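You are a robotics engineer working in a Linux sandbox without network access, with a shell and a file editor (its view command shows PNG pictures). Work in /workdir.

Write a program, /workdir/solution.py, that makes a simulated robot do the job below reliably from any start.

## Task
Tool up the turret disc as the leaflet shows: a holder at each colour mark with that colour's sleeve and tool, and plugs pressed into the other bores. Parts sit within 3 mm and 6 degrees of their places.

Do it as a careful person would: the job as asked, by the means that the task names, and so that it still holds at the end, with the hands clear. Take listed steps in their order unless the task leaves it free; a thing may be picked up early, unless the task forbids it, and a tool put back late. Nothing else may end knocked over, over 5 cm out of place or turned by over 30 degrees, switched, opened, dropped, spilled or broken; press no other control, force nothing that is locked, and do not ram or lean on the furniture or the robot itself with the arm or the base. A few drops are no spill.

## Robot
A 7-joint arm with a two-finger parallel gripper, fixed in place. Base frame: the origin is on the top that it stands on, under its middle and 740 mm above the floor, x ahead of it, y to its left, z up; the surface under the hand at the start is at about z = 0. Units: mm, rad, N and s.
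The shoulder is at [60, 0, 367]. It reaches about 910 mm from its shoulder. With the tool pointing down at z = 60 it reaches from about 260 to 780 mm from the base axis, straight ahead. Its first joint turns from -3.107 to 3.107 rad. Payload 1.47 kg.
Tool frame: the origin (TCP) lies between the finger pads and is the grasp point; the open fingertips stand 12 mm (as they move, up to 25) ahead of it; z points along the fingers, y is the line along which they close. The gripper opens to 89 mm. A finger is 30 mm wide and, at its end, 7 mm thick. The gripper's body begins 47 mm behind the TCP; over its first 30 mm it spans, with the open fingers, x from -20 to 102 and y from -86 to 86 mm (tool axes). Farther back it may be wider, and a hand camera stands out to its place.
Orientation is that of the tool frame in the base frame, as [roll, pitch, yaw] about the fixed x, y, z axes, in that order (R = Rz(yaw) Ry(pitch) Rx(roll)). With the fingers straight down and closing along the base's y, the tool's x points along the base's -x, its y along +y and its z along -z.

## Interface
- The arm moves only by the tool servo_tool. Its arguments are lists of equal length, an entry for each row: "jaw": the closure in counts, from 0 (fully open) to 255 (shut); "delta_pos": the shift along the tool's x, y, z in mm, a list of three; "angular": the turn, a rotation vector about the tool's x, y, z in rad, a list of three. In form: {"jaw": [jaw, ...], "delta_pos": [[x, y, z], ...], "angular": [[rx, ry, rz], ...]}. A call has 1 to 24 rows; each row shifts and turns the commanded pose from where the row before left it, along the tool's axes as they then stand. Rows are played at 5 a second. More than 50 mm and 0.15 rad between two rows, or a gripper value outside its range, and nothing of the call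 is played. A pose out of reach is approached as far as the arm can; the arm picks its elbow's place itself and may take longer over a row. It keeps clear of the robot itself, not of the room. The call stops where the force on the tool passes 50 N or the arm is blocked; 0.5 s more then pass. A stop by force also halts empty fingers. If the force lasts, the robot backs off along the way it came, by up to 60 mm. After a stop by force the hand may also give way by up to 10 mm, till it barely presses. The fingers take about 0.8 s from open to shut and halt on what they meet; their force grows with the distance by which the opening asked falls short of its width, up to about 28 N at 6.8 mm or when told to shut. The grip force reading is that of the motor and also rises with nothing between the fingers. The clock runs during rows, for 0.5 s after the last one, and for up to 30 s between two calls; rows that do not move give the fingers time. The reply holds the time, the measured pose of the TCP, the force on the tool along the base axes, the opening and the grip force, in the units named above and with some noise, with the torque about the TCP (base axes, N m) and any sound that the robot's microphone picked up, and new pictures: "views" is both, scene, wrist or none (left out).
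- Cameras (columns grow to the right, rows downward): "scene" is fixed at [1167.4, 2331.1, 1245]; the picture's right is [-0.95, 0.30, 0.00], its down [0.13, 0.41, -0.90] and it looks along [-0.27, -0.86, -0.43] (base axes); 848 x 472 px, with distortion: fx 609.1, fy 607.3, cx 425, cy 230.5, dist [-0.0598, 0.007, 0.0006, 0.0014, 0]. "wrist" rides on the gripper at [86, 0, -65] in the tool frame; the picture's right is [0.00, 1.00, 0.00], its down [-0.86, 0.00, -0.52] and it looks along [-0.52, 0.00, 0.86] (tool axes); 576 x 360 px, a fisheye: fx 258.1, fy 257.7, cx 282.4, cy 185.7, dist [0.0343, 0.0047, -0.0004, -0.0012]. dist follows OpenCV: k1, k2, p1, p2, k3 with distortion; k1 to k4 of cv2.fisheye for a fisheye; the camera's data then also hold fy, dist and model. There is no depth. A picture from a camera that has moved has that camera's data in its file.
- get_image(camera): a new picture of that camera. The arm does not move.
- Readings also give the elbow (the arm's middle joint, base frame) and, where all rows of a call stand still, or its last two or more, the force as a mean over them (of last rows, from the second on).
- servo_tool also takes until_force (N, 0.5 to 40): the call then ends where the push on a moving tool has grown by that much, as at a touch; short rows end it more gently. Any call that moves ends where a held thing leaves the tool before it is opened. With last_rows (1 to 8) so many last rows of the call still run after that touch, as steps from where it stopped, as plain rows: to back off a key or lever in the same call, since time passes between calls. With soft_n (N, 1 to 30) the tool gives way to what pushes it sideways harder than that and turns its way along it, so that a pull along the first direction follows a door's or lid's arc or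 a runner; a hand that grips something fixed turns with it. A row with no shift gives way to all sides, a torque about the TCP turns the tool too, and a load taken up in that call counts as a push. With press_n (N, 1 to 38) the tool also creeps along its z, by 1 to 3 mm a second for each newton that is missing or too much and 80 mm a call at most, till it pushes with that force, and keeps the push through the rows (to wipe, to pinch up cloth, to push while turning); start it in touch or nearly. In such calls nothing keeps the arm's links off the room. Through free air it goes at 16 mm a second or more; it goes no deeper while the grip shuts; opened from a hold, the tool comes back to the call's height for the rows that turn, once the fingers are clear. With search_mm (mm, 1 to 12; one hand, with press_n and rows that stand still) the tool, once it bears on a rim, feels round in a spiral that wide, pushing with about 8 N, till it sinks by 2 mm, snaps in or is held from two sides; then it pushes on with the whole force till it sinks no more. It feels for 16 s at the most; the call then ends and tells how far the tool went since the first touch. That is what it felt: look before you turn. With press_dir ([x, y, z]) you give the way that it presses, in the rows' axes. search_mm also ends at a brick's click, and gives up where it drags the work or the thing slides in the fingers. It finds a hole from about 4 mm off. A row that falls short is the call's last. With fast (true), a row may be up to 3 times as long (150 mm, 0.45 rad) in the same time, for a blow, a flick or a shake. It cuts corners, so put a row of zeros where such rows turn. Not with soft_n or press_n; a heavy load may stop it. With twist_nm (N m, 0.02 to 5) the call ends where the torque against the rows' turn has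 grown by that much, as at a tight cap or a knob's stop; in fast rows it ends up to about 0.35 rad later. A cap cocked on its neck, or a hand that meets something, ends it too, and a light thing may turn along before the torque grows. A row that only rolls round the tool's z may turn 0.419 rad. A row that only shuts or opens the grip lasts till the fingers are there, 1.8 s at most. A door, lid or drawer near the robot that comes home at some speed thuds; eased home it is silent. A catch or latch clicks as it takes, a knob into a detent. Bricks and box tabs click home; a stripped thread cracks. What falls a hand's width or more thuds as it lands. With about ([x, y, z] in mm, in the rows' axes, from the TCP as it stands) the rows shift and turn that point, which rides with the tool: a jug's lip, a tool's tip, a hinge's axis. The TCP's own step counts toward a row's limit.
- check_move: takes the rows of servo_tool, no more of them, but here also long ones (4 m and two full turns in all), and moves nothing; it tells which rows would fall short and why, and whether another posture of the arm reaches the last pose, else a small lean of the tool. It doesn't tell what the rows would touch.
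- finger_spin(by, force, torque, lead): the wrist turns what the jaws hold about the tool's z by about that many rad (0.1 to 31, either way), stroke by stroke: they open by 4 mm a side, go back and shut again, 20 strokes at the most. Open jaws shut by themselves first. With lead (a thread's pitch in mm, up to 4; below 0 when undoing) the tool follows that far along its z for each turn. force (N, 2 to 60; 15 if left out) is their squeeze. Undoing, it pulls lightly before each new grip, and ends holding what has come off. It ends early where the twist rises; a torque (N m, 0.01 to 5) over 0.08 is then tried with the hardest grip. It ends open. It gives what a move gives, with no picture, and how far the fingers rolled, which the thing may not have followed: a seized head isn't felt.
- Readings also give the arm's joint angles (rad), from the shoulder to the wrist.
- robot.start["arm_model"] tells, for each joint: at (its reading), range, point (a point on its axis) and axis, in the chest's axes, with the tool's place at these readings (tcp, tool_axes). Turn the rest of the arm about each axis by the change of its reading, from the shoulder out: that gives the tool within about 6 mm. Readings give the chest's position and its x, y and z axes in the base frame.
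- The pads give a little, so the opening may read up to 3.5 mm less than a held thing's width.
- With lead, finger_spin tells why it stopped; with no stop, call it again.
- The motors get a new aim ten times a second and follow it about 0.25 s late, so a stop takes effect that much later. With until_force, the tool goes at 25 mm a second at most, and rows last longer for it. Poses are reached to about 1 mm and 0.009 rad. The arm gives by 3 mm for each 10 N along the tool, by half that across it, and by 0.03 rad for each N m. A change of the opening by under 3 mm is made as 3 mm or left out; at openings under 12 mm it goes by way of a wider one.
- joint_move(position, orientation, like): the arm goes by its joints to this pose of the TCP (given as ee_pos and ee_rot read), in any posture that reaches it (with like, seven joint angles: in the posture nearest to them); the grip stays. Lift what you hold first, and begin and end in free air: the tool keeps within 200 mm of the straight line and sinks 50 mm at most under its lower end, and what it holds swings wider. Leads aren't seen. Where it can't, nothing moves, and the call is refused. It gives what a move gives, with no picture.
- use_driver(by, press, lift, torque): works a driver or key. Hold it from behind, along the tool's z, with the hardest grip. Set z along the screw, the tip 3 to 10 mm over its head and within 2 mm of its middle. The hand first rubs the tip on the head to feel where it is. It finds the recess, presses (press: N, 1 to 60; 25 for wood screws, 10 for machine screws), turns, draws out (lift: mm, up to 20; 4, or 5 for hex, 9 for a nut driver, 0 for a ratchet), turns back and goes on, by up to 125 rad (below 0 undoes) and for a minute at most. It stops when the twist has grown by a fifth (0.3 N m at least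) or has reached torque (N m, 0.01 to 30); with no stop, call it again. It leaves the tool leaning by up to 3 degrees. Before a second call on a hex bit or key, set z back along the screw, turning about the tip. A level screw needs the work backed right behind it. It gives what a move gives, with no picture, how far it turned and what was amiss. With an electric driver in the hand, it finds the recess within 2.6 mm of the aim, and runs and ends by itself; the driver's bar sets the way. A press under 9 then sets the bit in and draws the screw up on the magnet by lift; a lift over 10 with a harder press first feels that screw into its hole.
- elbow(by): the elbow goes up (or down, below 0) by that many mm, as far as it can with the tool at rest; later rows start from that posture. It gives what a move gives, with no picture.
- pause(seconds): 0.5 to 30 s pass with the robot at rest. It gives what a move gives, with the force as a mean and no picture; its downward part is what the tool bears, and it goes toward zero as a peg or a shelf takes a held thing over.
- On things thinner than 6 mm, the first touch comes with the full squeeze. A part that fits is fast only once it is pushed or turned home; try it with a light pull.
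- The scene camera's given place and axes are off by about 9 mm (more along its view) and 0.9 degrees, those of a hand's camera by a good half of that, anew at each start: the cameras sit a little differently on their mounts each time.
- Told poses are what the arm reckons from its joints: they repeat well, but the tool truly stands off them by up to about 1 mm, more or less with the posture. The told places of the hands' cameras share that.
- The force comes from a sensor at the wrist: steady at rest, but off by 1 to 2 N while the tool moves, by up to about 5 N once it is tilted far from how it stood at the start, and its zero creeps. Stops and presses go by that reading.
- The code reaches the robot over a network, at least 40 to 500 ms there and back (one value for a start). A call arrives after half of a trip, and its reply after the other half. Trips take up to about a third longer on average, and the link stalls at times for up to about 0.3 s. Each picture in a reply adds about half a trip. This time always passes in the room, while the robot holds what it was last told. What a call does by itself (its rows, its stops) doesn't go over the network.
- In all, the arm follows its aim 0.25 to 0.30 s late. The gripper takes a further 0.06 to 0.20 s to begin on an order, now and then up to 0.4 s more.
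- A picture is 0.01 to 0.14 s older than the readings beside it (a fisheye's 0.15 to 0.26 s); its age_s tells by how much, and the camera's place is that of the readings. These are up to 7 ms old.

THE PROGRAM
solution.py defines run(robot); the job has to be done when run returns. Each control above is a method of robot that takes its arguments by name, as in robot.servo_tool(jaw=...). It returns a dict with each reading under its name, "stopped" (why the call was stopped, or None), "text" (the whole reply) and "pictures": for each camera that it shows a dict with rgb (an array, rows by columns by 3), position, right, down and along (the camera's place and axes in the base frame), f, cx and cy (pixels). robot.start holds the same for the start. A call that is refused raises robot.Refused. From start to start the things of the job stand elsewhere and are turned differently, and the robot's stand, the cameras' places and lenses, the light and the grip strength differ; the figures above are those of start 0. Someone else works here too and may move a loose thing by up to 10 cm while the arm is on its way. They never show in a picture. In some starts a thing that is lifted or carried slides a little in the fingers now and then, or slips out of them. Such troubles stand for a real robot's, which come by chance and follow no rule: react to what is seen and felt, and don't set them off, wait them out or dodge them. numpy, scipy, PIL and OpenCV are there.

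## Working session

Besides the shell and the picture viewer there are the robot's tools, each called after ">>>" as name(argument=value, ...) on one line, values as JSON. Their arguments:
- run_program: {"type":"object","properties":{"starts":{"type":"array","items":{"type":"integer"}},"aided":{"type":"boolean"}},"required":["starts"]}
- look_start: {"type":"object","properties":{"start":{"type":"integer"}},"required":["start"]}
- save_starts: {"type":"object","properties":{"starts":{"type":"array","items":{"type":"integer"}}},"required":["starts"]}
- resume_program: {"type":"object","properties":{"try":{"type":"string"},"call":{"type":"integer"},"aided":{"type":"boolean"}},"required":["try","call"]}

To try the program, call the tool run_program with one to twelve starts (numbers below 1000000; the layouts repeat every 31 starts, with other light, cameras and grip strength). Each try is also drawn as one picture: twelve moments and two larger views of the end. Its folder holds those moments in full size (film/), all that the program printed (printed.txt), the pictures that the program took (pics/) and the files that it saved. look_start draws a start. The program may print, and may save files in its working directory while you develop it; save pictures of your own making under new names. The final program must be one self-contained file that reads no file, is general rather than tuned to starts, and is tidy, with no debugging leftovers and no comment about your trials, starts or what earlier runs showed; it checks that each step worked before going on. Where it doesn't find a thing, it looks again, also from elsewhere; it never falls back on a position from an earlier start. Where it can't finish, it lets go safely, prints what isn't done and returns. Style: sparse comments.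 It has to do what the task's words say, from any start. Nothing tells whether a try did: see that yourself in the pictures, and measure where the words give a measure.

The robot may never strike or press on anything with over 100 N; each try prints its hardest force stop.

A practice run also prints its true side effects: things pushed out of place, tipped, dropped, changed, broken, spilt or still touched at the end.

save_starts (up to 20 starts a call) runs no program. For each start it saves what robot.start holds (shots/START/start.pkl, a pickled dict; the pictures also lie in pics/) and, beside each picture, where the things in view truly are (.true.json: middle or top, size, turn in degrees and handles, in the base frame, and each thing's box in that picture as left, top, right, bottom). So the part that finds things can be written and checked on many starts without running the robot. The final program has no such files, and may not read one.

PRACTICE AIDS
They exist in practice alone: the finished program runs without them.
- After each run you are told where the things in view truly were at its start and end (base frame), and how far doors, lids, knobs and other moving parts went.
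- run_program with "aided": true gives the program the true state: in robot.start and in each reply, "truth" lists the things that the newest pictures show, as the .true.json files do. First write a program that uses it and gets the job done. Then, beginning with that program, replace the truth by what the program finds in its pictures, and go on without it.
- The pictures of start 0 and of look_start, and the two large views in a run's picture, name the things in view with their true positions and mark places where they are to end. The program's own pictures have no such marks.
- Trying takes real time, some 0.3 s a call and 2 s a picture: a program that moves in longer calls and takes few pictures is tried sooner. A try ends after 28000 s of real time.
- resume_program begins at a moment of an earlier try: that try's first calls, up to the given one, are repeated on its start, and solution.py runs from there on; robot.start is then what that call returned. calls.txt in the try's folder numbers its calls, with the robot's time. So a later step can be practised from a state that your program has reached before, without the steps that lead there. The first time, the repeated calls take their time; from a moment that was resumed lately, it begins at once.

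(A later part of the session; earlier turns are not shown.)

```bash
cd /workdir && cat src/c_arm.py
```

```text
# ---------------------------------------------------------------- moving

class Arm:
    def __init__(self, robot):
        self.robot, self.jaw = robot, 0
        self.kin = Kinematics(robot.start)
        self.note(robot.start)

    def note(self, reply):
        self.reply, self.stopped, self.width = reply, reply.get('stopped'), reply['width']
        self.position, self.joints = np.array(reply['ee_pos'], float), np.array(reply['joint angles'], float)
        self.rotation = Rotation.from_euler('xyz', reply['ee_rot']).as_matrix()
        self.force = np.array(reply.get('mean force') or reply['contact_force'], float)

    def rows_to(self, position, rotation, step):
        twist = turn_of(self.rotation.T @ rotation)
        n = int(max(np.linalg.norm(position - self.position) / step, np.linalg.norm(twist) / 0.12)) + 1
        n = min(n, 24)
        frames = self.rotation @ turn(np.outer(np.arange(n) / n, twist))
        shifts = (position - self.position) / n @ frames
        return dict(jaw=[self.jaw] * n, delta_pos=shifts.tolist(), angular=[(twist / n).tolist()] * n)

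    def slide(self, position, rotation=None, step=20, **options):
        rows = self.rows_to(position, self.rotation if rotation is None else rotation, step)
        self.note(self.robot.servo_tool(**rows, views='none', **options))

    def settle(self, position, rotation):
        for _ in range(3):
            self.slide(position, rotation, 8, until_force=12)
            if self.stopped or np.linalg.norm(position - self.position) < 0.5:
                return

    def stand(self, rows=2, views='none', **options):
        still = [[0, 0, 0]] * rows
        self.note(self.robot.servo_tool(jaw=[self.jaw] * rows, delta_pos=still, angular=still, views=views, **options))

    def press(self, force, rows, direction=-UP, **options):
        self.stand(rows, press_n=force, press_dir=(direction @ self.rotation).tolist(), **options)

    def open_to(self, width):
        self.jaw = int(np.clip(round((88.8 - width) / 0.348), 0, 255))
        self.stand(3)

    def jump(self, joints):
        """A joint move; tells whether it was taken."""
        position, rotation = (a[0] for a in self.kin.forward(joints[None])[:2])
        angles = Rotation.from_matrix(rotation).as_euler('xyz')
        try:
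            self.note(self.robot.joint_move(position=position.tolist(), orientation=angles.tolist(), like=joints.tolist()))
        except self.robot.Refused:
            return False
        return True

    def swing(self, goal):
        """Follows the straight joint path, and tells whether the arm has kept to it."""
        start, done = self.joints, 0.0
        stride = 1 / (int(np.abs((goal - start) * [1, 1, 1, 1, 1, 1, 0.5]).max() / 0.8) + 1)
        while done < 0.999:
            ends = dict.fromkeys(np.minimum(done + stride * np.array([1, 0.7, 1.4, 0.45, 2, 0.25, 3]), 1))
            end = next((end for end in ends if self.jump(start + end * (goal - start))), None)
            done = min(done + 0.25 * stride, 1) if end is None else end
            joints = start + done * (goal - start)
            position, rotation = (a[0] for a in self.kin.forward(joints[None])[:2])
            if end is None:
                self.slide(position, rotation)
            self.expect_at(position, 8)
            if np.abs(self.joints - joints).max() > 0.45:
                return False
        return True

    def expect_at(self, position, tolerance):
        if np.linalg.norm(position - self.position) > tolerance:
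            raise Trouble('the hand met something on its way') if self.stopped else NoWay('the arm fell short')
```

```bash
cd /workdir && cat src/d_see.py
```

```text
# ---------------------------------------------------------------- pictures

def ramp(value, zero, one):
    return np.clip((value - zero) / (one - zero), 0, 1)


class Camera:
    """What the pictures of the hand's camera share: the error of its mount and its colour cast."""

    def __init__(self):
        self.mount, self.gain = np.zeros(6), np.ones(3, np.float32)

    def balance(self, views):
        """Scales the colours so that the wooden top has a standard shade."""
        rgb = np.concatenate([view.rgb[:240:3, 90:490:3].reshape(-1, 3) for view in views]) + 2
        red, blue = np.log(rgb[:, 0] / rgb[:, 1]), np.log(rgb[:, 2] / rgb[:, 1])
        wood = (red > 0.02) & (red < 0.36) & (red - blue > 0.24) & (red - blue < 0.75) & (rgb[:, 1] > 25)
        if wood.sum() > 500:
            self.gain = (np.exp([0.17, 0, -0.3]) / np.median(rgb[wood], 0)).astype(np.float32)
        for view in views:
            view.maps.clear()


class View:
    def __init__(self, camera, picture, position, rotation, width):
        self.camera, self.lens, self.maps = camera, picture, {}
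        self.rgb = cv2.GaussianBlur(picture['rgb'].astype(np.float32), (0, 0), 0.6)
        self.position, self.rotation, self.width = position, rotation, width
        self.told = np.array([picture['right'], picture['down'], picture['along']], float)

    @property
    def eye(self):
        return self.lens['position'] + self.camera.mount[:3] @ self.told

    def project(self, points):
        q = (points - self.eye) @ self.told.T @ turn(self.camera.mount[3:])
        r = np.hypot(q[..., 0], q[..., 1]) + 1e-9
        t = np.arctan2(r, q[..., 2])
        bent = np.where(t < 1.4, t * np.polyval([*self.lens['dist'][3::-1], 1], t * t), 4) / r
        return q[..., :2] * bent[..., None] * [self.lens['f'], self.lens['fy']] + [self.lens['cx'], self.lens['cy']]

    def map(self, name):
        if name not in self.maps:
            if name == 'image':
                self.maps[name] = (self.rgb + 2) * self.camera.gain
            else:
                self.maps[name] = (self.open_field() if name == 'open' else likeness(self.map('image'), name)).astype(np.float32)
        return self.maps[name]

    def open_field(self):
        rows, columns = np.indices(self.rgb.shape[:2])
        inside = (np.hypot(columns - self.lens['cx'], rows - self.lens['cy']) < 1.09 * self.lens['f']).astype(np.uint8)
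        for piece in hand_pieces(self.width)[:FINGER_PIECES + 2]:
            uv = self.project(surface_points(piece, 12) @ self.rotation.T + self.position)
            cv2.fillConvexPoly(inside, cv2.convexHull(uv.round().astype(np.int32)), 0)
        return cv2.erode(inside, np.ones((7, 7), np.uint8), borderValue=0)

    def read(self, name, uv):
        flat = np.resize(uv.astype(np.float32), (uv.size // 2048 + 1, 1024, 2))
        values = cv2.remap(self.map(name), flat, None, cv2.INTER_LINEAR)
        return values.reshape(-1, *values.shape[2:])[:uv.size // 2].reshape(uv.shape[:-1] + values.shape[2:])

    def sees(self, points, solids=(), inset=1.5):
        seen = self.read('open', self.project(points)) > 0.5
        for solid in solids:
            seen[seen] = ~solid.hides(points[seen], self.eye, inset)
        return seen

    def edges(self, points, tangents, span):
        """For points on an outline: the likeliest edge across it, the direction across, and the edge's weight."""
        uv = self.project(points)
        along = unit(self.project(points + 0.2 * tangents) - uv)
        across = along[:, ::-1] * [1, -1]
        s = np.arange(-span - 1.5, span + 1.6, 0.5)
        line = uv[:, None] + s[:, None] * across[:, None]
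        profile = np.mean([self.read('image', line + k * along[:, None]) for k in (-1, 0, 1)], 0)
        step = profile[:, 2:] - profile[:, :-2]
        slope = np.linalg.norm(step, axis=2) / np.sqrt(profile[:, 1:-1].mean(2) + 0.2)
        before, peak, after, s = slope[:, :-2], slope[:, 1:-1], slope[:, 2:], s[2:-2]
        merit = np.where((peak >= before) & (peak > after), np.sqrt(peak) * np.exp(-0.5 * (s / span) ** 2), 0)
        pick = np.arange(len(uv)), merit.argmax(1)
        offset = s[pick[1]] + 0.25 * (after - before)[pick] / np.maximum((2 * peak - before - after)[pick], 1e-6)
        weight = ramp(peak[pick], 0.035, 0.13) * (merit[pick] > 0)
        return uv + np.clip(offset, -span, span)[:, None] * across, across, weight


def likeness(image, name):
    """How well each pixel has a named colour, from 0 to 1."""
    red, green, blue = np.moveaxis(np.log(cv2.GaussianBlur(image, (0, 0), 0.7) + 0.03), 2, 0)
    warm, light = red - blue, (red + green + blue) / 3
    if name == 'red':
        return ramp(red - np.maximum(green, blue), 0.36, 0.6) * ramp(red, -1.1, -0.7)
    if name == 'green':
        return ramp(green - np.maximum(red, blue), 0.06, 0.22) * ramp(green, -1.6, -1.2)
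    if name == 'blue':
        return ramp(blue - np.maximum(red, green), 0.18, 0.4) * ramp(blue, -1.4, -1.0)
    if name == 'yellow':
        return ramp(green - blue, 0.48, 0.72) * ramp(red - green, 0.42, 0.3) * ramp(green, -1.0, -0.6)
    if name == 'wood':
        return ramp(np.abs(warm - 0.47), 0.22, 0.13) * ramp(np.abs(red - green - 0.17), 0.13, 0.07) * ramp(green, -1.4, -1)
    if name == 'pale':
        return ramp(np.abs(warm - 0.1), 0.22, 0.12) * ramp(light, -0.5, -0.2)
    if name == 'white':
        return ramp(np.abs(warm - 0.1), 0.25, 0.15) * ramp(light, -1.0, -0.6)
    return np.maximum(ramp(light, -0.8, -1.1), ramp(warm, 0.1, 0) * ramp(light, 0.1, -0.2)) * ramp(np.abs(red - green), 0.25, 0.15)


def mean_likeness(views, name, points, solids=(), doubt=0.5):
    """The mean likeness at points over the views that see them, held back where those are few."""
    total, count = np.zeros(points.shape[:-1]), np.zeros(points.shape[:-1])
    for view in views:
        seen = view.sees(points, solids)
        total[seen] += view.read(name, view.project(points[seen]))
        count += seen
    return total / (count + doubt), count


def circle(centre, axis, radius, n=28):
    spokes = heading(np.arange(n) * 2 * np.pi / n) @ frame_about(axis).T
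    return centre + radius * spokes, np.cross(axis, spokes)


def fit_edges(views, outline, put, guess, spread, spans):
    """Fits parameters so that outlines fall on edges in the views, and tells how well they do.

    outline(view, x) gives points and tangents in a model's frame, put(x, points) places those in the base frame.
    """
    x, spread = np.array(guess, float), np.maximum(spread, 1e-5)
    for span in spans:
        found = []
        for view in views:
            points, tangents = outline(view, x)
            if len(points):
                placed_points = put(x, points)
                found.append((view, points, *view.edges(placed_points, put(x, points + tangents) - placed_points, span)))
        if not found:
            return x, 0.0

        def misfit(x):
            return np.concatenate([((view.project(put(x, points)) - uv) * across).sum(1)
                                   for view, points, uv, across, _ in found])

        weight, error = np.concatenate([entry[-1] for entry in found]), misfit(x)
        J = np.column_stack([(misfit(x + 0.01 * d) - error) / 0.01 if d.max() > 1e-5 else 0 * error for d in np.diag(spread)])
        move, prior = np.zeros(len(x)), (x - guess) / spread
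        for scale in (span, 0.5 * span, 0.3 * span, 0.25 * span):
            w = weight / (1 + ((error + J @ move) / scale) ** 2) ** 2
            move = -np.linalg.solve(J.T @ (w[:, None] * J) + np.eye(len(x)), J.T @ (w * error) + prior)
        x += move * spread
    return x, float(np.sum(weight * np.exp(-0.5 * (misfit(x) / 0.8) ** 2)) / (len(weight) + 5))


# ---------------------------------------------------------------- the disc

@dataclass
class Disc:
    pose: np.ndarray    # x, y and the direction of bore 0
    marks: dict         # colour: number of its bore

    def spot(self, number, radius=BORE_CIRCLE, z=DISC_TOP):
        return np.array([*self.pose[:2], z]) + radius * heading(self.pose[2] - number * np.pi / 4)

    def outline(self, bores=range(8)):
        """The rims of the bores and marks, in the disc's own frame."""
        own = Disc(np.zeros(3), self.marks)
        rims = [circle(own.spot(k), UP, 11.0) for k in bores]
        rims += [circle(own.spot(k, MARK_CIRCLE), UP, 7.5) for k in self.marks.values()]
        return [np.concatenate(part) for part in zip(*rims)]


def on_bench(pose, points):
    """Places points by a pose of x, y, yaw and, if given, rise."""
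    return points @ turn(pose[2] * UP).T + [pose[0], pose[1], np.sum(pose[3:])]


def ground(centre, half, step, z=0.0):
    ticks = np.arange(-half, half + step / 2, step)
    x, y = np.meshgrid(centre[0] + ticks, centre[1] + ticks)
    return np.stack([x, y, np.full_like(x, z)], -1)


def shifted(image, steps):
    return cv2.warpAffine(image, np.float32([[1, 0, -steps[0]], [0, 1, -steps[1]]]), image.shape[::-1])


def find_disc(view, step=2.5):
    """Looks for a ring of eight dark bores with the four colour marks inside it."""
    def spots(image, radius):
        return cv2.GaussianBlur(image, (0, 0), 0.5 * radius / step) - cv2.GaussianBlur(image, (0, 0), 1.3 * radius / step)

    grid = ground(view.eye, 450, step, DISC_TOP)
    uv, seen = view.project(grid), view.sees(grid)
    light = np.log(view.read('image', uv).mean(2) + 0.2)
    dark = np.clip(-4 * spots(light, 11), -1, 1) * seen
    paints = {name: 3 * spots(view.read(name, uv), 7.5) * seen for name in ('red', 'green', 'blue')}
    paints['white'] = 4 * spots(light, 7.5) * seen
    best = (0, None)
    for yaw in np.radians(np.arange(0, 45, 3)):
        angles = yaw - np.arange(8) * np.pi / 4
        spokes = heading(angles) / step
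        marks = {name: np.array([shifted(paint, MARK_CIRCLE * a) for a in spokes]) for name, paint in paints.items()}
        score = np.mean([shifted(dark, BORE_CIRCLE * a) for a in spokes], 0).clip(0)
        score *= np.mean([mark.max(0).clip(0, 0.8) for mark in marks.values()], 0)
        at = np.unravel_index(score.argmax(), score.shape)
        numbers = {name: int(mark[:, at[0], at[1]].argmax()) for name, mark in marks.items()}
        if score[at] > best[0] and len(set(numbers.values())) == 4:
            first = numbers['red']
            best = (score[at], Disc(np.array([*grid[at][:2], angles[first]]), {c: (k - first) % 8 for c, k in numbers.items()}))
    return best


def disc_in_view(view, disc, solids, spread, spans, bores=range(8)):
    """The disc's x, y, yaw and rise as one view shows them, and how well it fits."""
    points, tangents = disc.outline(bores)

    def outline(view, x):
        seen = view.sees(on_bench(x, points), solids)
        return points[seen], tangents[seen]

    return fit_edges([view], outline, on_bench, np.r_[disc.pose, 0], np.array(spread), spans)


def calibrate(camera, views):
    """Finds the disc, and with it the true place of the camera on the hand."""
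    sightings = []
    for view in views:
        if 'disc' not in view.maps:
            view.maps['disc'] = None
            score, disc = find_disc(view)
            if score > 0.4:
                pose, fit = disc_in_view(view, disc, (), [4, 4, 0.05, 10], (5, 4, 3, 2))
                if fit > 0.35:
                    view.maps['disc'] = (score, disc, view.project(on_bench(pose, disc.outline()[0][::14])))
        if view.maps['disc']:
            sightings.append((view, *view.maps['disc']))
    if not sightings:
        raise Trouble('the disc is not to be seen')
    disc = max(sightings, key=lambda s: s[1])[2]
    sightings = [s for s in sightings if s[2].marks == disc.marks]
    points, tangents = disc.outline()
    spread = np.array([30, 30, 0.1, 5, 5, 7, 0.008, 0.008, 0.008])

    def put(x, points):
        camera.mount = x[3:]
        return on_bench(x[:3], points)

    def outline(view, x):
        seen = view.sees(put(x, points))
        return points[seen], tangents[seen]

    def misfit(x):
        at = put(x, points[::14])
        return np.concatenate([(view.project(at) - uv).ravel() for view, _, _, uv in sightings] + [x[3:] / spread[3:]])

    rough = least_squares(misfit, np.r_[disc.pose, camera.mount], x_scale=spread, loss='soft_l1').x
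    x, _ = fit_edges([s[0] for s in sightings], outline, put, rough, spread / 4, (3, 2, 2))
    camera.mount = x[3:]
    for view in views:
        view.maps.pop('open', None)
    return Disc(x[:3], disc.marks)
```

```bash
cd /workdir && cat src/e_find.py
```

```text
# ---------------------------------------------------------------- the bench and what is fixed on it

def find_bench(views, disc):
    """The outline of the wooden top, as a convex polygon."""
    grid = ground(disc.pose, 900, 8)
    wood = (mean_likeness(views, 'wood', grid)[0] > 0.3).astype(np.uint8)
    _, labels, sizes, _ = cv2.connectedComponentsWithStats(cv2.morphologyEx(wood, cv2.MORPH_OPEN, np.ones((3, 3))))
    top = np.isin(labels, np.flatnonzero(sizes[:, cv2.CC_STAT_AREA] > 400)) & (labels > 0)
    if not top.any():
        raise Trouble('the bench is not to be seen')
    return cv2.convexHull(grid[top][:, :2].astype(np.float32))[:, 0]


def inside(polygon, points):
    sides = np.roll(polygon, -1, 0) - polygon
    gaps = points[..., None, :2] - polygon
    return (sides[:, 0] * gaps[..., 1] - sides[:, 1] * gaps[..., 0] >= 0).all(-1)


def rectangle(centre, along, across, spacing):
    """Points on a rectangle with the given half sides, and its tangents there."""
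    points, tangents = [], []
    for a, b in ((along, across), (across, -along), (-along, -across), (-across, along)):
        shares = np.linspace(-0.9, 0.9, int(2 * np.linalg.norm(a) / spacing) + 1)[:, None]
        points.append(centre + b + shares * a)
        tangents.append(np.tile(unit(a), (len(shares), 1)))
    return np.concatenate(points), np.concatenate(tangents)


def find_pale_panel(views, solids, bench, centre, along, across, yaws, step=6):
    """The pose (x, y, yaw) of a pale rectangle, whose middle and half sides are given in its own frame."""
    grid = ground(bench.mean(0), 750, step)
    on_top, layers = inside(bench, grid), {}

    def layer(z):
        z = int(round(z / 4) * 4)
        if z not in layers:
            layers[z] = np.zeros(on_top.shape, np.float32)
            layers[z][on_top] = mean_likeness(views, 'pale', grid[on_top] + z * UP, solids)[0]
        return layers[z]

    def border(margin):
        return rectangle(centre, along + margin * unit(along), across + margin * unit(across), np.linalg.norm(across) / 2)[0]

    best = (-np.inf, None)
    for yaw in yaws:
        inner, outer = (np.mean([shifted(layer(p[2]), p / step) for p in border(margin) @ turn(yaw * UP).T], 0)
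                        for margin in (-7, 9))
        score = inner - outer
        at = np.unravel_index(score.argmax(), score.shape)
        if score[at] > best[0]:
            best = (score[at], np.array([*grid[at][:2], yaw]))
    points, tangents = rectangle(centre, along, across, 10)

    def outline(view, x):
        seen = view.sees(on_bench(x, points), solids)
        return points[seen], tangents[seen]

    pose, fit = fit_edges(views, outline, on_bench, best[1], np.array([6, 6, 0.04]), (4, 3, 2, 2))
    return pose, min(best[0], fit)


def find_leaflet(views, solids, bench, disc):
    across, slope, _ = leaflet_axes(0).T
    back = np.arctan2(*(disc.pose[:2] - [60, 0])[::-1])
    return find_pale_panel(views, solids, bench, slope * LEAFLET_HEIGHT / 2, across * LEAFLET_HALF,
                           slope * LEAFLET_HEIGHT / 2, back + np.radians(np.arange(-180, 180, 3)))


def find_rack(views, solids, bench, half):
    return find_pale_panel(views, solids, bench, RACK_TOP * UP, np.array([half[0], 0, 0]), np.array([0, half[1], 0]),
                           np.radians(np.arange(0, 180, 3)))


def back_wall(bench, disc, leaflet):
    """A solid beyond the edge of the bench that lies behind the leaflet."""
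    yaw = disc.pose[2] + np.round(wrap(leaflet[2] - disc.pose[2]) / (np.pi / 2)) * np.pi / 2
    depth = (bench @ heading(yaw)[:2]).max()
    return block(*(heading(yaw) * (depth + 290))[:2], yaw, 300, 2000, 0, 700)


# ---------------------------------------------------------------- loose parts

def part_outline(part, eye):
    """The silhouettes and rims of a part that an eye sees, with their tangents."""
    kind, axis = part.kind, part.axis
    height = (eye - part.foot) @ axis
    toward = eye - part.at(height)
    distance, toward = np.linalg.norm(toward) + 1e-6, unit(toward)
    pointed = kind.group == 'tool'
    rims, pieces = [(kind.length, kind.bore, height > kind.length, False)], []
    for s0, s1, r in kind.sections:
        rims += [(s0, r - 0.4, height < s0, True), (s1, 0 if pointed else r - 0.2, height > s1, True)]
        shown = (s1 - s0) * distance / np.hypot(distance, height)
        s = np.linspace(s0 + 2, s1 - (7 if pointed else 2), int(shown / 2.5))[:, None]
        for side in (-1, 1) if distance > 1.2 * r else ():
            spoke = r / distance * toward + side * np.sqrt(1 - (r / distance) ** 2) * np.cross(axis, toward)
            pieces.append((part.at(s) + r * spoke, np.tile(axis, (len(s), 1))))
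    if pointed and kind.colour != 'white':
        rims += [(s, kind.radius, False, True) for s in kind.painted]
    for s, r, whole, near_half in rims:
        points, tangents = circle(part.at(s), axis, r, int(2.5 * r) + 1)
        shown = (whole | near_half & ((points - part.at(s)) @ toward > r * r / distance)) & (r > 0)
        pieces.append((points[shown], tangents[shown]))
    points, tangents = (np.concatenate(column) for column in zip(*pieces))
    shown = ~np.any([solid.hides(points, eye, 0.8) for solid in part.solids()], 0)
    return points[shown], tangents[shown]


def fit_part(part, views, solids, spread, spans, frame=np.eye(3), hinge=None):
    """The part moved onto its edges; spread tells how far it may shift along and turn about the frame's axes."""
    pivot = part.head if hinge is None else part.at(hinge)

    def motion(x):
        R = turn(frame @ x[3:])
        return pivot - R @ pivot + frame @ x[:3], R

    def put(x, points):
        shift, R = motion(x)
        return points @ R.T + shift

    def outline(view, x):
        shift, R = motion(x)
        points, tangents = part_outline(part, (view.eye - shift) @ R)
        seen = view.sees(put(x, points), solids, 0.5)
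        return points[seen], tangents[seen]

    x, score = fit_edges(views, outline, put, np.zeros(6), spread, spans)
    fitted = part.moved(*motion(x))
    fitted.score = score
    return fitted


def paint_of(part, views, solids):
    """How much more of its colour the painted stretch has than its surroundings, and in how many views it shows."""
    kind, shares = part.kind, []
    s0, s1 = kind.painted
    bodies = [rod(part.foot, part.axis, max(a, s0), min(b, s1), r) for a, b, r in kind.sections if b > s0]
    ticks = np.linspace(-1.25, 1.25, 15) * np.hypot(kind.radius, (s1 - s0) / 2)
    plane = np.stack(np.meshgrid(ticks, ticks, [0]), -1).reshape(-1, 3)
    for view in views:
        toward = unit(view.eye - part.head)
        rays = part.head + plane @ frame_about(toward).T - view.eye
        share = 1.2 * kind.radius / np.linalg.norm(part.head - view.eye)
        seen = view.sees(view.eye + (1 - share) * rays, solids)
        painted = np.any([body.hides(view.eye + 2 * rays, view.eye, 0) for body in bodies], 0)
        if (view.eye - part.at(s0)) @ part.axis < 0 < s0:
            painted &= ~rod(part.foot, part.axis, 0, s0, kind.sections[0][2]).hides(view.eye + 2 * rays, view.eye, 0)
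        if (seen & painted).sum() > 0.4 * painted.sum() and (seen & ~painted).any():
            colour = view.read(kind.colour, view.project(view.eye + rays))
            shares.append(colour[seen & painted].mean() - colour[seen & ~painted].mean())
    return (float(np.mean(shares)) if shares else 0.0), len(shares)


def colour_spots(kind, views, solids, bench, count):
    """Places where the views agree on the kind's colour, the best first."""
    radius = kind.radius
    grid = ground(bench.mean(0), 800, 5)
    on_top, spots = inside(bench, grid), []
    for z in (12, 33, 57, 82) if radius > 12 else (8, 20, 33, 45, 57, 74):
        votes = np.zeros(on_top.shape, np.float32)
        votes[on_top] = mean_likeness(views, kind.colour, grid[on_top] + z * UP, doubt=0.8)[0]
        likely = votes > 0.04
        votes[likely] = mean_likeness(views, kind.colour, grid[likely] + z * UP, solids, 0.8)[0]
        votes = cv2.GaussianBlur(votes, (0, 0), radius / 11) - 0.8 * cv2.GaussianBlur(votes, (0, 0), radius / 3)
        peaks = (votes == cv2.dilate(votes, np.ones((7, 7)))) & (votes > 0.05)
        spots += list(zip(votes[peaks], grid[peaks] + z * UP))
    cube = np.stack(np.meshgrid(*[np.linspace(-1.2, 1.2, 7)] * 3), -1).reshape(-1, 3)
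    kernel, chosen = np.exp(-(cube ** 2).sum(1)), []
    for _, spot in sorted(spots, key=lambda s: -s[0])[:8 * count]:
        for _ in range(4):
            weights = kernel * mean_likeness(views, kind.colour, spot + radius * cube, solids)[0] ** 3
            spot = spot + radius * (weights @ cube) / (weights.sum() + 1e-6)
        apart = all(np.linalg.norm(spot - other) > radius for other in chosen)
        if apart and spot[2] > 0 and clearance(spot[None, None], solids)[0] > 0.3 * radius:
            chosen.append(spot)
    return chosen[:count]


def plausible(part, solids):
    """Whether a part rests on something and, but for its shank, stays out of other things."""
    kind, points = part.kind, part.points()
    shank = kind.mouth_z - kind.seat_z if part.upright else -1
    core = part.at(np.linspace(max(shank, 0) + 6, kind.length - 3, 8)[:, None])
    free = np.concatenate([core, points[(points - part.foot) @ part.axis > shank]])
    return points[:, 2].min() > -5 and clearance(points[None], solids + [BENCH])[0] < 4 and clearance(free[None], solids)[0] > -4


def settled(part, solids):
    """An upright part at the height of what it stands on or in."""
    ring = circle(part.foot * [1, 1, 0], UP, 9, 8)[0][:, None]
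    levels = [z for z in (0, 4, 10, RACK_TOP, DISC_TOP)
              if np.abs(clearance(ring + (z + 1) * UP, solids + [BENCH]) - 1).min() < 0.1]
    levels += [RACK_FLOOR] * (RACK_TOP in levels) + [part.kind.seat_z] * (DISC_TOP in levels)
    rise = min((z - part.foot[2] for z in levels), key=abs, default=0.0)
    return part.moved(rise * UP * (abs(rise) < 5), np.eye(3))


def laid_flat(part):
    """A part that lies on the bare bench in the pose in which it rests there, or None."""
    kind = part.kind
    rise, height = (0.105, kind.sections[0][2] - 0.5) if kind.group == 'sleeve' else (0, kind.radius)
    if abs(part.axis[2] - rise) > 0.12 or abs(part.head[2] - height - rise * kind.middle) > 3:
        return None
    axis = unit(unit(part.axis * [1, 1, 0]) + rise * UP)
    return Part(kind, (part.head - kind.middle * axis) * [1, 1, 0] + height * UP, axis)


def judged(part, views, solids):
    """The part with a score that also reckons with its colour and its footing."""
    paint = paint_of(part, views, solids)[0]
    coloured = 1.0 if part.kind.group == 'tool' else ramp(paint, 0.08, 0.3)
    return Part(part.kind, part.foot, part.axis, (part.score + 0.25 * paint) * coloured * plausible(part, solids))


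def in_sight(part, eye, solids):
    points = circle(part.at(part.kind.painted[1]), part.axis, part.kind.radius, 12)[0]
    hidden = np.any([solid.hides(points, eye, 0) for solid in solids], 0)
    return hidden.mean() < 0.3


def nearest_views(spot, views, solids, count=7):
    return sorted((v for v in views if v.sees(spot[None], solids)[0]), key=lambda v: np.linalg.norm(v.eye - spot))[:count]


def refit(part, views, solids):
    """A part that should be within a few millimetres of where it was."""
    flat = laid_flat(part)
    spread = [0, 0, 0, 0] if part.upright else [0, 0, 0, 0.12] if flat else [0.7, 0.03, 0.03, 0.12]
    return judged(fit_part(flat or part, views, solids, [2.5, 2.5, *spread], (7, 5, 3, 2, 2)), views, solids)


def upright_at(kind, spot, views, solids):
    fits = []
    for rise in (0, -8, 6):
        part = fit_part(Part(kind, spot + (rise - kind.middle) * UP), views, solids, [5, 5, 5, 0, 0, 0], (6, 4, 3, 2))
        fits.append(judged(fit_part(settled(part, solids), views, solids, [2, 2, 0, 0, 0, 0], (2, 2)), views, solids))
    return max(fits, key=lambda part: part.score)


def toppled_at(kind, spot, views, solids):
    """The best fit of a part that lies, leans or stands on its head."""
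    axes = [np.cos(rise) * heading(yaw) + np.sin(rise) * UP for rise in np.radians([-30, -7, 7, 25, 50])
            for yaw in np.radians(np.arange(0, 360, 8 if kind.group == 'tool' else 15))] + [-UP]
    parts = [Part(kind, spot - kind.middle * axis, axis) for axis in axes]
    lowest = [part.points()[:, 2].min() for part in parts]
    parts = [part.moved(-z * UP * (z < 8), np.eye(3)) for part, z in zip(parts, lowest) if z > -8]
    for keep, size, spans in ((14, 0.05, (4,)), (4, 0.1, (4, 3)), (1, 0.1, (3, 2, 2))):
        fits = [fit_part(part, views[:4 if keep > 9 else 7], solids, [4, 4, 2, size, size, size], spans) for part in parts]
        parts = sorted((judged(fit, views[:5], solids) for fit in fits), key=lambda part: -part.score)[:keep]
    return refit(parts[0], views, solids) if laid_flat(parts[0]) else parts[0]


def part_at(kind, spot, views, solids):
    """The best fit of a part whose colour is at the spot."""
    views = nearest_views(spot, views, solids)
    upright = upright_at(kind, spot, views, solids)
    if upright.score > 0.72:
        return upright
    toppled = toppled_at(kind, spot, views, solids)
    return toppled if toppled.score > upright.score + 0.04 else upright


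def find_parts(kind, count, views, solids, bench):
    found = []
    for spot in colour_spots(kind, views, solids, bench, count + 5):
        others = solids + solids_of(found)
        if sum(part.score > 0.65 for part in found) < count and clearance(spot[None, None], others)[0] > 0.3 * kind.radius:
            part = part_at(kind, spot, views, others)
            if part.score > 0.4:
                found.append(part)
    return sorted(found, key=lambda part: -part.score)[:count]


def find_racked_tools(kinds, rack, views, solids):
    """The tools that stand in the rack, whichever way round that is."""
    choices = []
    for yaw in (rack[2], rack[2] + np.pi):
        guesses = [Part(kind, on_bench([*rack[:2], yaw], np.array([*TOOL_HOLES[kind.name], RACK_FLOOR]))) for kind in kinds]
        choices.append([])
        for guess in guesses:
            others = solids + solids_of(guesses, guess)
            choices[-1].append(refit(guess, nearest_views(guess.head, views, others), others))
    return [tool for tool in max(choices, key=lambda tools: sum(tool.score for tool in tools)) if tool.score > 0.4]


# ---------------------------------------------------------------- close work

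def held_in_view(view, held):
    """A held part, in the tool frame, as a view shows it. It can only have slid down or turned between the pads."""
    hinge = np.clip((15 * UP - held.foot) @ held.axis, *held.kind.grip)
    down = unit(-UP @ view.rotation * [1, 0, 1])
    frame = view.rotation @ np.column_stack([np.cross([0, 1, 0], down), [0, 1, 0], down])

    def fit(guess, slide, tilt, spans):
        spread = [0.25, 0.4, slide, 0.004, tilt, 0.004]
        part = fit_part(guess.moved(view.position, view.rotation), [view], (), spread, spans, frame, hinge)
        part.score += 0.25 * paint_of(part, [view], ())[0] - 0.4 * angle_between(part.axis, view.rotation @ held.axis)
        return in_tool(part, view.position, view.rotation)

    best = fit(held, 1.2, 0.012, (5, 3, 2, 2))
    if best.score < 0.8:
        pivot, tilts = held.at(hinge), turn(np.outer([-0.3, -0.15, -0.06, 0, 0.06, 0.15, 0.3], [0, 1, 0]))
        guesses = [held.moved(pivot - R @ pivot + s * down, R) for s in (-3, 0, 3, 6, 10, 14, 18, 23) for R in tilts]
        guesses = sorted((fit(guess, 2, 0.03, (6, 4)) for guess in guesses), key=lambda part: -part.score)
        slid = max((fit(guess, 2, 0.03, (3, 2, 2)) for guess in guesses[:5]), key=lambda part: part.score)
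        if slid.score > best.score + 0.1:
            best = slid
    return best


def find_lodged(seat, views, solids):
    """The part that stands in a bore, home or not, or None."""
    kind = seat.kind
    fits = [fit_part(seat.moved(rise * UP, np.eye(3)), views, solids, [0.4, 0.4, 3, 0.01, 0.01, 0], (5, 3, 2))
            for rise in np.arange(0, kind.mouth_z - kind.seat_z - 4, 6)]
    fits = [judged(fit, views, solids) for fit in fits]
    best = max(fits, key=lambda fit: fit.score + 0.08 * (fit is fits[0]))
    enough = 0.3 if kind.group != 'tool' or kind.colour == 'white' else 0.44
    return best if best.score > enough and np.hypot(*(best.head - seat.head)[:2]) < 3 else None


def drift_in_view(view, disc, seated, solids, spot):
    """How far from its reckoned place a spot on the disc appears, going by the rims and the seated parts."""
    taken = {bore for _, bore in seated}
    rims, tangents = disc.outline([k for k in range(8) if k not in taken])
    pieces = [(on_bench(disc.pose, rims), tangents @ turn(disc.pose[2] * UP).T)]
    pieces += [part_outline(part, view.eye) for part in seated.values()]
    points, tangents = (np.concatenate(column) for column in zip(*pieces))
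    seen = view.sees(points, solids)
    x, score = fit_edges([view], lambda *_: (points[seen] - spot, tangents[seen]), lambda x, p: spot + on_bench(x, p),
                         np.zeros(4), [1.5, 1.5, 0.006, 0.8], (5, 3, 2, 2))
    return x[[0, 1, 3]] * (score > 0.3)
```

```bash
cd /workdir && head -300 src/f_job.py
```

```text
# ---------------------------------------------------------------- the job

ENTRY_GAP = 8.0
TRIES_PER_STEP = 8


@dataclass
class Move:
    part: Part
    held: Part
    pick: Reach
    target: Part
    put: Reach
    cost: float


def lift_for(part, solids):
    """How far a part has to rise to be free of what it stands in or on."""
    lifts = np.arange(6.0, 60.0, 4.0)
    free = clearance(part.points() + lifts[:, None, None] * UP, solids) > min(4, part.kind.radius)
    return lifts[free.argmax()]


class Job:
    def __init__(self, robot):
        self.arm, self.camera = Arm(robot), Camera()
        self.planner = Planner(self.arm.kin)
        self.pivot = self.arm.kin.points[0] * [1, 1, 0]
        self.eye = (robot.start['pictures']['wrist']['position'] - self.arm.position) @ self.arm.rotation
        self.fixtures = [Solid(robot.start['pictures']['scene']['position'], np.eye(3), [70, 70, 70])]
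        self.unknown = [block(0, 0, 0, 2000, 2000, 0, 270)]
        self.disc = self.bench = self.tool_rack = self.held = None
        self.body, self.steps, self.loose, self.seated = [], [], [], {}

    # ------------------------------------------------------------ what is where

    def solids(self, *without):
        return self.fixtures + self.unknown + solids_of(self.loose + list(self.seated.values()), *without)

    def screens(self, *without):
        """What may hide things from the camera."""
        held = [] if self.held is None else self.held.moved(self.arm.position, self.arm.rotation).solids()
        return [solid for solid in self.solids(*without) if solid not in self.unknown] + STAND + COLUMN + held

    def undone(self):
        return [step for step in self.steps if step not in self.seated]

    def seat(self, step):
        kind, bore = step
        return Part(kind, self.disc.spot(bore, z=kind.seat_z))

    def socket(self, step):
        """The seated parts that take the part of a step."""
        return [part for (kind, bore), part in self.seated.items() if bore == step[1] and kind != step[0]]

    def is_ready(self, step):
        """Whether all that goes under the part of a step is in place."""
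        return all(earlier in self.seated for earlier in self.steps[:self.steps.index(step)] if earlier[1] == step[1])

    # ------------------------------------------------------------ looking

    def look(self):
        arm = self.arm
        arm.stand(2, 'wrist')
        return View(self.camera, arm.reply['pictures']['wrist'], arm.position, arm.rotation, arm.width)

    def views_from(self, stations):
        """A view from each station that can be reached; a station is a list of poses of which the first clear one is taken."""
        views, solids = [], self.solids()
        for poses in stations:
            positions, rotations = (np.array(column) for column in zip(*poses))
            joints, cost = self.planner.postures(positions, rotations, solids)
            clear = np.isfinite(cost) & (self.planner.hand_room(positions, rotations, 89, solids) > 22)
            if clear.any():
                try:
                    self.travel(joints[clear.argmax()])
                except NoWay:
                    continue
                if self.arm.jaw:
                    self.arm.open_to(89)
                views.append(self.look())
        return views

    def ring(self, bearings, radius, height, lean):
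        return [[(self.pivot + height * UP + radius * heading(b), hand_down(b, np.radians(lean)))] for b in bearings]

    def around(self, spot, heights, angles=(-135, -45, 45, 135)):
        yaws = self.bearing(spot) + np.radians(angles)
        return [[(np.array([*spot[:2], z]) - 15 * heading(yaw), hand_down(yaw)) for z in heights] for yaw in yaws]

    def bearing(self, spot):
        return np.arctan2(spot[1] - self.pivot[1], spot[0] - self.pivot[0])

    def far_views(self):
        ahead = self.bearing(self.disc.pose)
        inner = self.ring(ahead + np.radians([-90, -45, 0, 45, 90]), 370, 420, 15)
        return self.views_from(inner + self.ring(ahead + np.radians([70, 42, 14, -14, -42, -70]), 480, 390, 35))

    def disc_views(self):
        return self.views_from(self.around(self.disc.pose, (190, 220, 250, 290, 330)))

    def side_views(self):
        spots = [self.pivot + radius * heading(self.bearing(self.disc.pose) + angle)
                 for radius, angle in ((430, -0.9), (600, -0.5), (600, 0.5), (430, 0.9))]
        return self.views_from([station for spot in spots for station in self.around(spot, (220, 270, 330), (-70, 70))])

    def explore(self):
        """Finds the disc, the fixtures and the parts."""
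        arm = self.arm
        arm.slide(np.array([*arm.position[:2], max(arm.position[2], 400)]))
        views = [self.look()]
        for bearing in np.radians([-15, -60, 30, -105, 75, -150]):
            self.camera.balance(views)
            if find_disc(views[-1])[0] > 0.5:
                break
            views += self.views_from(self.ring([bearing], 370, 420, 15))
        self.disc = calibrate(self.camera, views)
        views += self.far_views()
        self.camera.balance(views)
        self.disc = calibrate(self.camera, views)
        self.bench = find_bench(views, self.disc)
        leaflet, score = find_leaflet(views, disc_solids(*self.disc.pose) + STAND + COLUMN, self.bench, self.disc)
        if score > 0.3:
            self.fixtures += leaflet_solids(*leaflet) + [back_wall(self.bench, self.disc, leaflet)]
            self.unknown = [block(0, 0, 0, 2000, 2000, 0, 135)]
        views += self.disc_views()
        self.disc = calibrate(self.camera, views)
        self.body = disc_solids(*self.disc.pose)
        self.fixtures += self.body
        for half in (TOOL_RACK, HOLDER_RACK):
            pose, score = find_rack(views, self.screens(), self.bench, half)
            if score < 0.35:
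                views += self.side_views()
                pose, score = find_rack(views, self.screens(), self.bench, half)
            if score < 0.25:
                raise Trouble('a rack is not to be seen')
            self.fixtures += rack_solids(*pose, half)
            self.tool_rack = pose if half == TOOL_RACK else self.tool_rack
        marks = self.disc.marks
        self.steps = ([(PLUG, k) for k in range(8) if k not in marks.values()] + [(HOLDER, k) for k in marks.values()]
                      + [(kind, marks[kind.colour]) for kind in SLEEVES + TOOLS])
        self.take_stock(views)
        self.unknown = []

    def find_loose(self, views):
        """Finds the parts that are still to be fitted, and tells whether it has found them all."""
        wanted = [kind for kind, _ in self.undone()]
        self.loose = []
        self.loose = find_racked_tools([k for k in TOOLS if k in wanted], self.tool_rack, views, self.screens())
        for step in self.undone():
            seat, screens = self.seat(step), self.screens()
            if self.is_ready(step) and sum(part.kind == seat.kind for part in self.loose) < wanted.count(seat.kind):
                self.loose += filter(None, [find_lodged(seat, nearest_views(seat.head, views, screens), screens)])
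        for kind in (HOLDER, PLUG) + SLEEVES + TOOLS:
            missing = wanted.count(kind) - sum(part.kind == kind for part in self.loose)
            if missing:
                self.loose += find_parts(kind, missing, views, self.screens(), self.bench)
        return len(self.loose) == len(wanted)

    def take_stock(self, views):
        if not self.find_loose(views):
            self.find_loose(views + self.side_views())

    def survey(self):
        views = self.far_views() + self.disc_views()
        self.review(views)
        self.take_stock(views)

    def review(self, views):
        """Strikes off seated parts that the views don't show in their places."""
        for step, part in list(self.seated.items()):
            screens = self.screens(part)
            near = nearest_views(part.head + 0.3 * part.kind.radius * UP, views, screens)
            seen = refit(part, near, screens)
            if len(near) > 1 and (seen.score < 0.25 or np.linalg.norm(seen.foot - part.foot) > 4):
                del self.seated[step]

    # ------------------------------------------------------------ planning

    def plan_put(self, held, target, step, budget=np.inf):
        if step is None:
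            return self.planner.reach(held, target.moved(UP, np.eye(3)), self.solids(), 6, budget)
        socket, kind, short = self.socket(step), target.kind, shortfall(held)
        support = solids_of(socket) if socket else self.body[:4]
        solids = [solid for solid in self.solids(*socket) if solid not in support]
        depth = kind.mouth_z - kind.seat_z - short
        if depth < 0.45 * (depth + short):
            return None
        return self.planner.reach(held, target.moved(short * UP, np.eye(3)), solids, depth + ENTRY_GAP, budget, support)

    def plan_move(self, part, targets, step, budget):
        """The cheapest grasp that serves both to pick a part up and to put it at one of the targets."""
        solids, best = self.solids(part), None
        lift = lift_for(part, solids)
        for grasp in grasps_for(part.kind):
            if grasp.cost > budget - 3:
                break
            pick = self.planner.reach(grasp.held, part, solids, lift, budget - grasp.cost - 1)
            for target in targets if pick else ():
                put = self.plan_put(grasp.held, target, step, budget - grasp.cost - pick.cost)
                if put:
                    budget = grasp.cost + pick.cost + put.cost
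                    best = Move(part, grasp.held, pick, target, put, budget)
                    break
        return best

    def shoves(self, part):
        """Points of a part and straight pushes on them that would take it into the open, the best first."""
        solids, length, points, found = self.solids(part) + STAND, part.kind.length, part.points(), []
        shoves = np.array([0 * UP] + [far * way for way in heading(np.arange(24) * np.pi / 12) for far in (45, 70, 95)])
        for offset in (0, 0.35, -0.35) if part.kind.group == 'tool' else (0,):
            spot = part.at((0.5 + offset) * length) * [1, 1, 0]
            follows = (1 / 12 + offset * ((points - part.foot) @ part.axis / length - 0.5)) / (1 / 12 + offset ** 2)
            shares = np.outer(np.linspace(0.1, 1, 10), follows).reshape(-1, 1)
            gap = clearance(np.tile(points, (10, 1)) + shares * shoves[:, None], solids, 3)
            room = clearance(spot + shoves[:, None] + np.outer([10, 80, 150], UP), solids, 10, [45, 80, 110])
            merit = room + 4 * gap - 0.1 * np.linalg.norm(shoves, axis=1) - 20 * abs(offset)
            useful = (gap > -4) & (room > room[0] + 5) & self.well_on_bench(spot + shoves, 70)
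            found += [(merit[k], spot, shoves[k]) for k in np.flatnonzero(useful)]
        return [entry[1:] for entry in sorted(found, key=lambda entry: -entry[0])]

    def well_on_bench(self, spots, margin):
        return inside(self.bench, spots[..., None, :] + margin * heading(np.arange(8) * np.pi / 4)).all(-1)

    def resting_places(self, kind):
        """Poses in which a part can be left on a free patch of the bench: standing, if it can, and lying."""
        spots = ground(self.pivot, 600, 30).reshape(-1, 3)
        radius = np.linalg.norm(spots - self.pivot, axis=1)
        room = clearance(spots[:, None] + 10 * UP, self.solids() + STAND, 130)
        merit = np.where(self.well_on_bench(spots, 110) & (radius > 280), room - 0.2 * np.abs(radius - 450), -np.inf)
        standing, lying = [], []
        for _ in range(2):
            spot = spots[merit.argmax()]
            merit[np.linalg.norm(spots - spot, axis=1) < 120] = -np.inf
            standing += [Part(kind, spot)] * (kind.group != 'tool')
            for axis in heading(self.bearing(spot) + np.radians([180, 90, -90])):
                lying.append(Part(kind, spot + kind.radius * UP - kind.length / 2 * axis, axis))
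        return standing, lying

    # ------------------------------------------------------------ handling

    def travel(self, goal):
        for _ in range(3):
            for joints in self.planner.route(self.arm.joints, goal, self.arm.width, self.held, self.solids()):
                on_course = self.arm.swing(joints)
                self.expect_held()
                if not on_course:
                    break
            else:
                return
        raise NoWay('the arm does not keep to its way')

    def go_to(self, position, reach):
        self.travel(self.arm.kin.inverse(position, reach.rotation, reach.joints[None], 20, 0)[0][0])

    def creep(self, position, rotation=None, force=8, tolerance=2.5):
        self.arm.slide(position, rotation, 5, until_force=force)
        self.expect_held()
        self.arm.expect_at(position, tolerance)

    def expect_held(self):
        if self.held is not None and abs(self.arm.width + 1 - 2 * self.held.kind.radius) > 4.5:
            kind, self.held = self.held.kind, None
            raise Trouble(f'the {kind.name} is not in the fingers')

    def confirm(self, part, view):
        """Brings the place of a loose part up to date, if the view shows it about where it was."""
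        if in_sight(part, view.eye, self.screens(part)):
            seen = refit(part, [view], self.screens(part))
            if seen.score < 0.28 or np.linalg.norm(seen.head - part.head) > 6 or angle_between(seen.axis, part.axis) > 0.25:
                raise Trouble(f'the {part.kind.name} is not where it was')
            part.foot, part.axis = seen.foot, seen.axis

    def peek_at(self, part):
        """Checks on a part from a place where nothing hides it."""
        stations = self.around(part.head, (180, 210, 250, 300), (0, -45, 45, -90, 90))
        poses = [(p, R) for station in stations for p, R in station if in_sight(part, p + R @ self.eye, self.screens(part))]
        for view in self.views_from([poses] if poses else []):
            self.confirm(part, view)

    def expect_neighbours(self, part, view):
        for other in self.loose:
            if other is not part and other.kind.group != 'tool' and np.linalg.norm(other.head - part.head) < 230:
                paint, count = paint_of(other, [view], self.screens(other))
                if count and paint < 0.04:
                    raise Trouble(f'a {other.kind.name} is not where it was')

    def pick(self, move, wary):
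        arm, reach, part = self.arm, move.pick, move.part
        hover = reach.position + BACK_OFF * reach.out
        if not in_sight(part, hover + reach.rotation @ self.eye, self.screens(part)):
            self.peek_at(part)
        self.go_to(hover, reach)
        arm.open_to(reach.width)
        view = self.look()
        self.confirm(part, view)
        if wary:
            self.expect_neighbours(part, view)
```

```bash
cd /workdir && tail -n +301 src/f_job.py
```

```text
        position, rotation = nearest_pose(move.held, part, reach.rotation)
        try:
            arm.slide(position + (BACK_OFF - 6) * reach.out, rotation)
            self.creep(position, rotation, 6)
            self.confirm(part, self.look())
            if abs((part.head - arm.position) @ arm.rotation[:, 1]) > 1:
                arm.settle(*nearest_pose(move.held, part, rotation))
            arm.open_to(0)
            held = in_tool(part, arm.position, arm.rotation)
            self.held = Part(part.kind, held.foot * [1, 0, 1], unit(held.axis * [1, 0, 1]))
            self.loose.remove(part)
            self.creep(arm.position + reach.lift * UP, force=20, tolerance=5)
        except Trouble:
            self.loose += [part] * (part not in self.loose)
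            self.leave(reach)
            raise
        self.creep(arm.position + BACK_OFF * reach.away, force=12, tolerance=8)

    def leave(self, reach):
        self.held = None
        self.arm.open_to(reach.width)
        self.creep(self.arm.position + BACK_OFF * reach.out, force=12, tolerance=15)

    def measure_held(self):
        view = self.look()
        self.expect_held()
        seen = held_in_view(view, self.held)
        if seen.score > 0.3:
            self.held = seen
        return view

    def carry(self, move, step):
        """Brings the held part over its target, planning anew where it has slid in the fingers."""
        planned, reach = move.held, move.put
        for _ in range(4):
            self.go_to(reach.position + reach.lift * UP + BACK_OFF * reach.away, reach)
            view = self.measure_held()
            if np.linalg.norm(self.held.head - planned.head) < 2.5 and angle_between(self.held.axis, planned.axis) < 0.07:
                return reach, view
            planned, reach = self.held, self.plan_put(self.held, move.target, step)
            if reach is None:
                break
        raise Trouble(f'the {move.part.kind.name} sits badly in the fingers')

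    def aim(self, step, view, gap):
        """The pose of the hand that holds the part a gap above its bore."""
        kind, bore = step
        mouth = self.disc.spot(bore, z=kind.mouth_z)
        mouth = mouth + drift_in_view(view, self.disc, self.seated, self.screens(), mouth)
        return nearest_pose(self.held, Part(kind, mouth + gap * UP), self.arm.rotation)

    def insert(self, step, view):
        arm, kind = self.arm, step[0]
        self.creep(*self.aim(step, view, ENTRY_GAP), force=6)
        position, rotation = self.aim(step, self.measure_held(), 4)
        arm.settle(position, rotation)
        level, short = position[2] - 4, shortfall(self.held)
        depth = kind.mouth_z - kind.seat_z - short
        for attempt in range(4):
            arm.slide(np.array([*arm.position[:2], level - depth - 3 * (short == 0)]), step=2.5, until_force=9)
            self.expect_held()
            sunk = level - arm.position[2]
            entered = sunk > min(depth - 2.5, 3 if kind is PLUG else 11)
            if entered or attempt == 3:
                break
            if sunk < 3:
                arm.press(10, 3, search_mm=4)
            else:
                arm.stand(5, soft_n=2)
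        in_doubt = attempt > 0 or kind is not PLUG and sunk < depth - 2.5
        if not entered or in_doubt and self.look_for_lodged(self.seat(step)) is None:
            arm.slide(np.array([*arm.position[:2], level + 2 * ENTRY_GAP]), step=5)
            raise Trouble(f'the {kind.name} does not go in')
        if kind is PLUG and short == 0:
            arm.press(18, 5)

    def press_home(self, part, seat):
        """Presses on a part with the shut fingertips, and tells how far it then stands proud."""
        arm = self.arm
        pushed = Part(part.kind, (tip_reach(0) + part.kind.length) * UP, -UP)
        reach = self.planner.reach(pushed, seat, self.solids(part), 15)
        if reach is None:
            raise Trouble(f'there is no room to press on the {part.kind.name}')
        self.go_to(reach.position + BACK_OFF * UP, reach)
        arm.open_to(0)
        arm.slide(reach.position - 3 * UP, reach.rotation, 4, until_force=5)
        arm.press(28 if part.kind is PLUG else 12, 6)
        proud = arm.position[2] - reach.position[2]
        arm.slide(reach.position + BACK_OFF * UP, step=10)
        return proud

    def look_for_lodged(self, seat):
        view, screens = self.look(), self.solids() + STAND
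        drift = drift_in_view(view, self.disc, self.seated, self.screens() + seat.solids(), seat.head)
        part = find_lodged(seat.moved(drift, np.eye(3)), [view], screens)
        return part and part.moved(-drift, np.eye(3))

    def secure(self, step, part):
        """Makes sure that a part which stands in its bore is home."""
        seat = self.seat(step)
        if part and (seat.kind is PLUG or part.foot[2] > seat.foot[2] + 2.5):
            self.loose.append(part)
            proud = self.press_home(part, seat)
            self.loose.remove(part)
            part = self.look_for_lodged(seat)
            if part and (proud > 2 or part.foot[2] > seat.foot[2] + 4):
                self.loose.append(part)
                raise Trouble(f'the {seat.kind.name} does not go home')
        if part is None:
            self.loose.append(seat)
            raise Trouble(f'the {seat.kind.name} is not in its place')
        self.seated[step] = seat

    def set_down(self, move):
        reach, _ = self.carry(move, None)
        position, rotation = nearest_pose(self.held, move.target, self.arm.rotation)
        self.creep(position + ENTRY_GAP * UP, rotation)
        self.arm.slide(position - 3 * UP, step=1.5, until_force=3)
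        self.leave(reach)
        self.loose.append(move.target)

    def put_aside(self):
        standing, lying = self.resting_places(self.held.kind)
        for target in standing + lying:
            reach = self.plan_put(self.held, target, None)
            if reach:
                return self.set_down(Move(target, self.held, reach, target, reach, 0))
        raise Trouble(f'there is no place for the {self.held.kind.name}')

    def fit(self, step, wary):
        """Fits a part, or else shifts one to where it can be gripped better."""
        kind, seat, move = step[0], self.seat(step), None
        parts = sorted((part for part in self.loose if part.kind == kind), key=lambda part: not part.upright)
        if not parts:
            raise Trouble(f'no {kind.name} is to be seen')
        for part in parts:
            if part.upright and np.hypot(*(part.foot - seat.foot)[:2]) < 4 and part.foot[2] < kind.mouth_z - 2:
                self.loose.remove(part)
                return self.secure(step, part)
        for part in parts:
            move = self.plan_move(part, [seat], step, move.cost - 1 if move else 26) or move
        if move is None:
            return self.shift(sorted(parts, key=lambda part: np.linalg.norm(part.head - seat.head)), wary)
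        try:
            self.pick(move, wary)
            reach, view = self.carry(move, step)
            self.insert(step, view)
        except NoWay:
            self.planner.shun(move.pick.joints if self.held is None else move.put.joints)
            raise
        self.leave(reach)
        self.secure(step, seat.moved(5 * UP, np.eye(3)) if kind is PLUG else self.look_for_lodged(seat))

    def shift(self, parts, wary):
        for part in parts:
            for targets in filter(None, self.resting_places(part.kind)):
                move = self.plan_move(part, targets, None, 45)
                if move:
                    self.pick(move, wary)
                    self.set_down(move)
                    return None if move.target.upright else self.survey()
        for part in parts:
            for spot, shove in self.shoves(part):
                reach = self.planner.stroke(part, spot, shove, self.solids(part))
                if reach:
                    self.push(part, shove, reach)
                    return self.survey()
        raise Trouble(f'the {parts[0].kind.name} cannot be reached where it is')

    def push(self, part, shove, reach):
        arm, planned = self.arm, part.head
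        self.peek_at(part)
        start = reach.position + (part.head - planned) @ unit(shove) * unit(shove)
        self.go_to(reach.position + BACK_OFF * UP, reach)
        arm.open_to(0)
        try:
            self.creep(start, reach.rotation, 5)
            for share in (0.5, 1):
                arm.slide(start + share * shove, step=2, until_force=6)
                if arm.stopped:
                    break
            arm.slide(arm.position - 4 * unit(shove))
        finally:
            self.leave(reach)

    def recover(self, look):
        for _ in range(3):
            try:
                if self.held is not None:
                    self.put_aside()
                return self.survey() if look else None
            except Trouble as why:
                print(f'Trying again: {why}.')
                look = True
        raise Trouble('the bench cannot be put in order')

    def work(self):
        self.explore()
        tries = dict.fromkeys(self.steps, 0)
        while self.undone():
            step = self.undone()[0]
            tries[step] += 1
            if tries[step] > TRIES_PER_STEP:
                raise Trouble(f'the {step[0].name} could not be fitted')
            try:
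                self.fit(step, wary=tries[step] < 3)
                if not self.undone():
                    self.review(self.disc_views())
            except Trouble as why:
                print(f'Trying again: {why}.')
                self.recover(look=tries[step] > 2 or not isinstance(why, NoWay))

    def stand_clear(self):
        if self.held is not None:
            self.put_aside()
        if self.disc is not None:
            self.views_from(self.ring([self.bearing(self.disc.pose)], 370, 420, 15))


def run(robot):
    job = Job(robot)
    for stage in (job.work, job.stand_clear):
        try:
            stage()
        except (Trouble, robot.Refused) as why:
            print(f'Stopped: {why}.')
    if job.steps and not job.undone():
        print('The disc is tooled up.')
    else:
        print('Not done:', ', '.join(f'{kind.name} in bore {bore + 1}' for kind, bore in job.undone()) or 'all steps')
```

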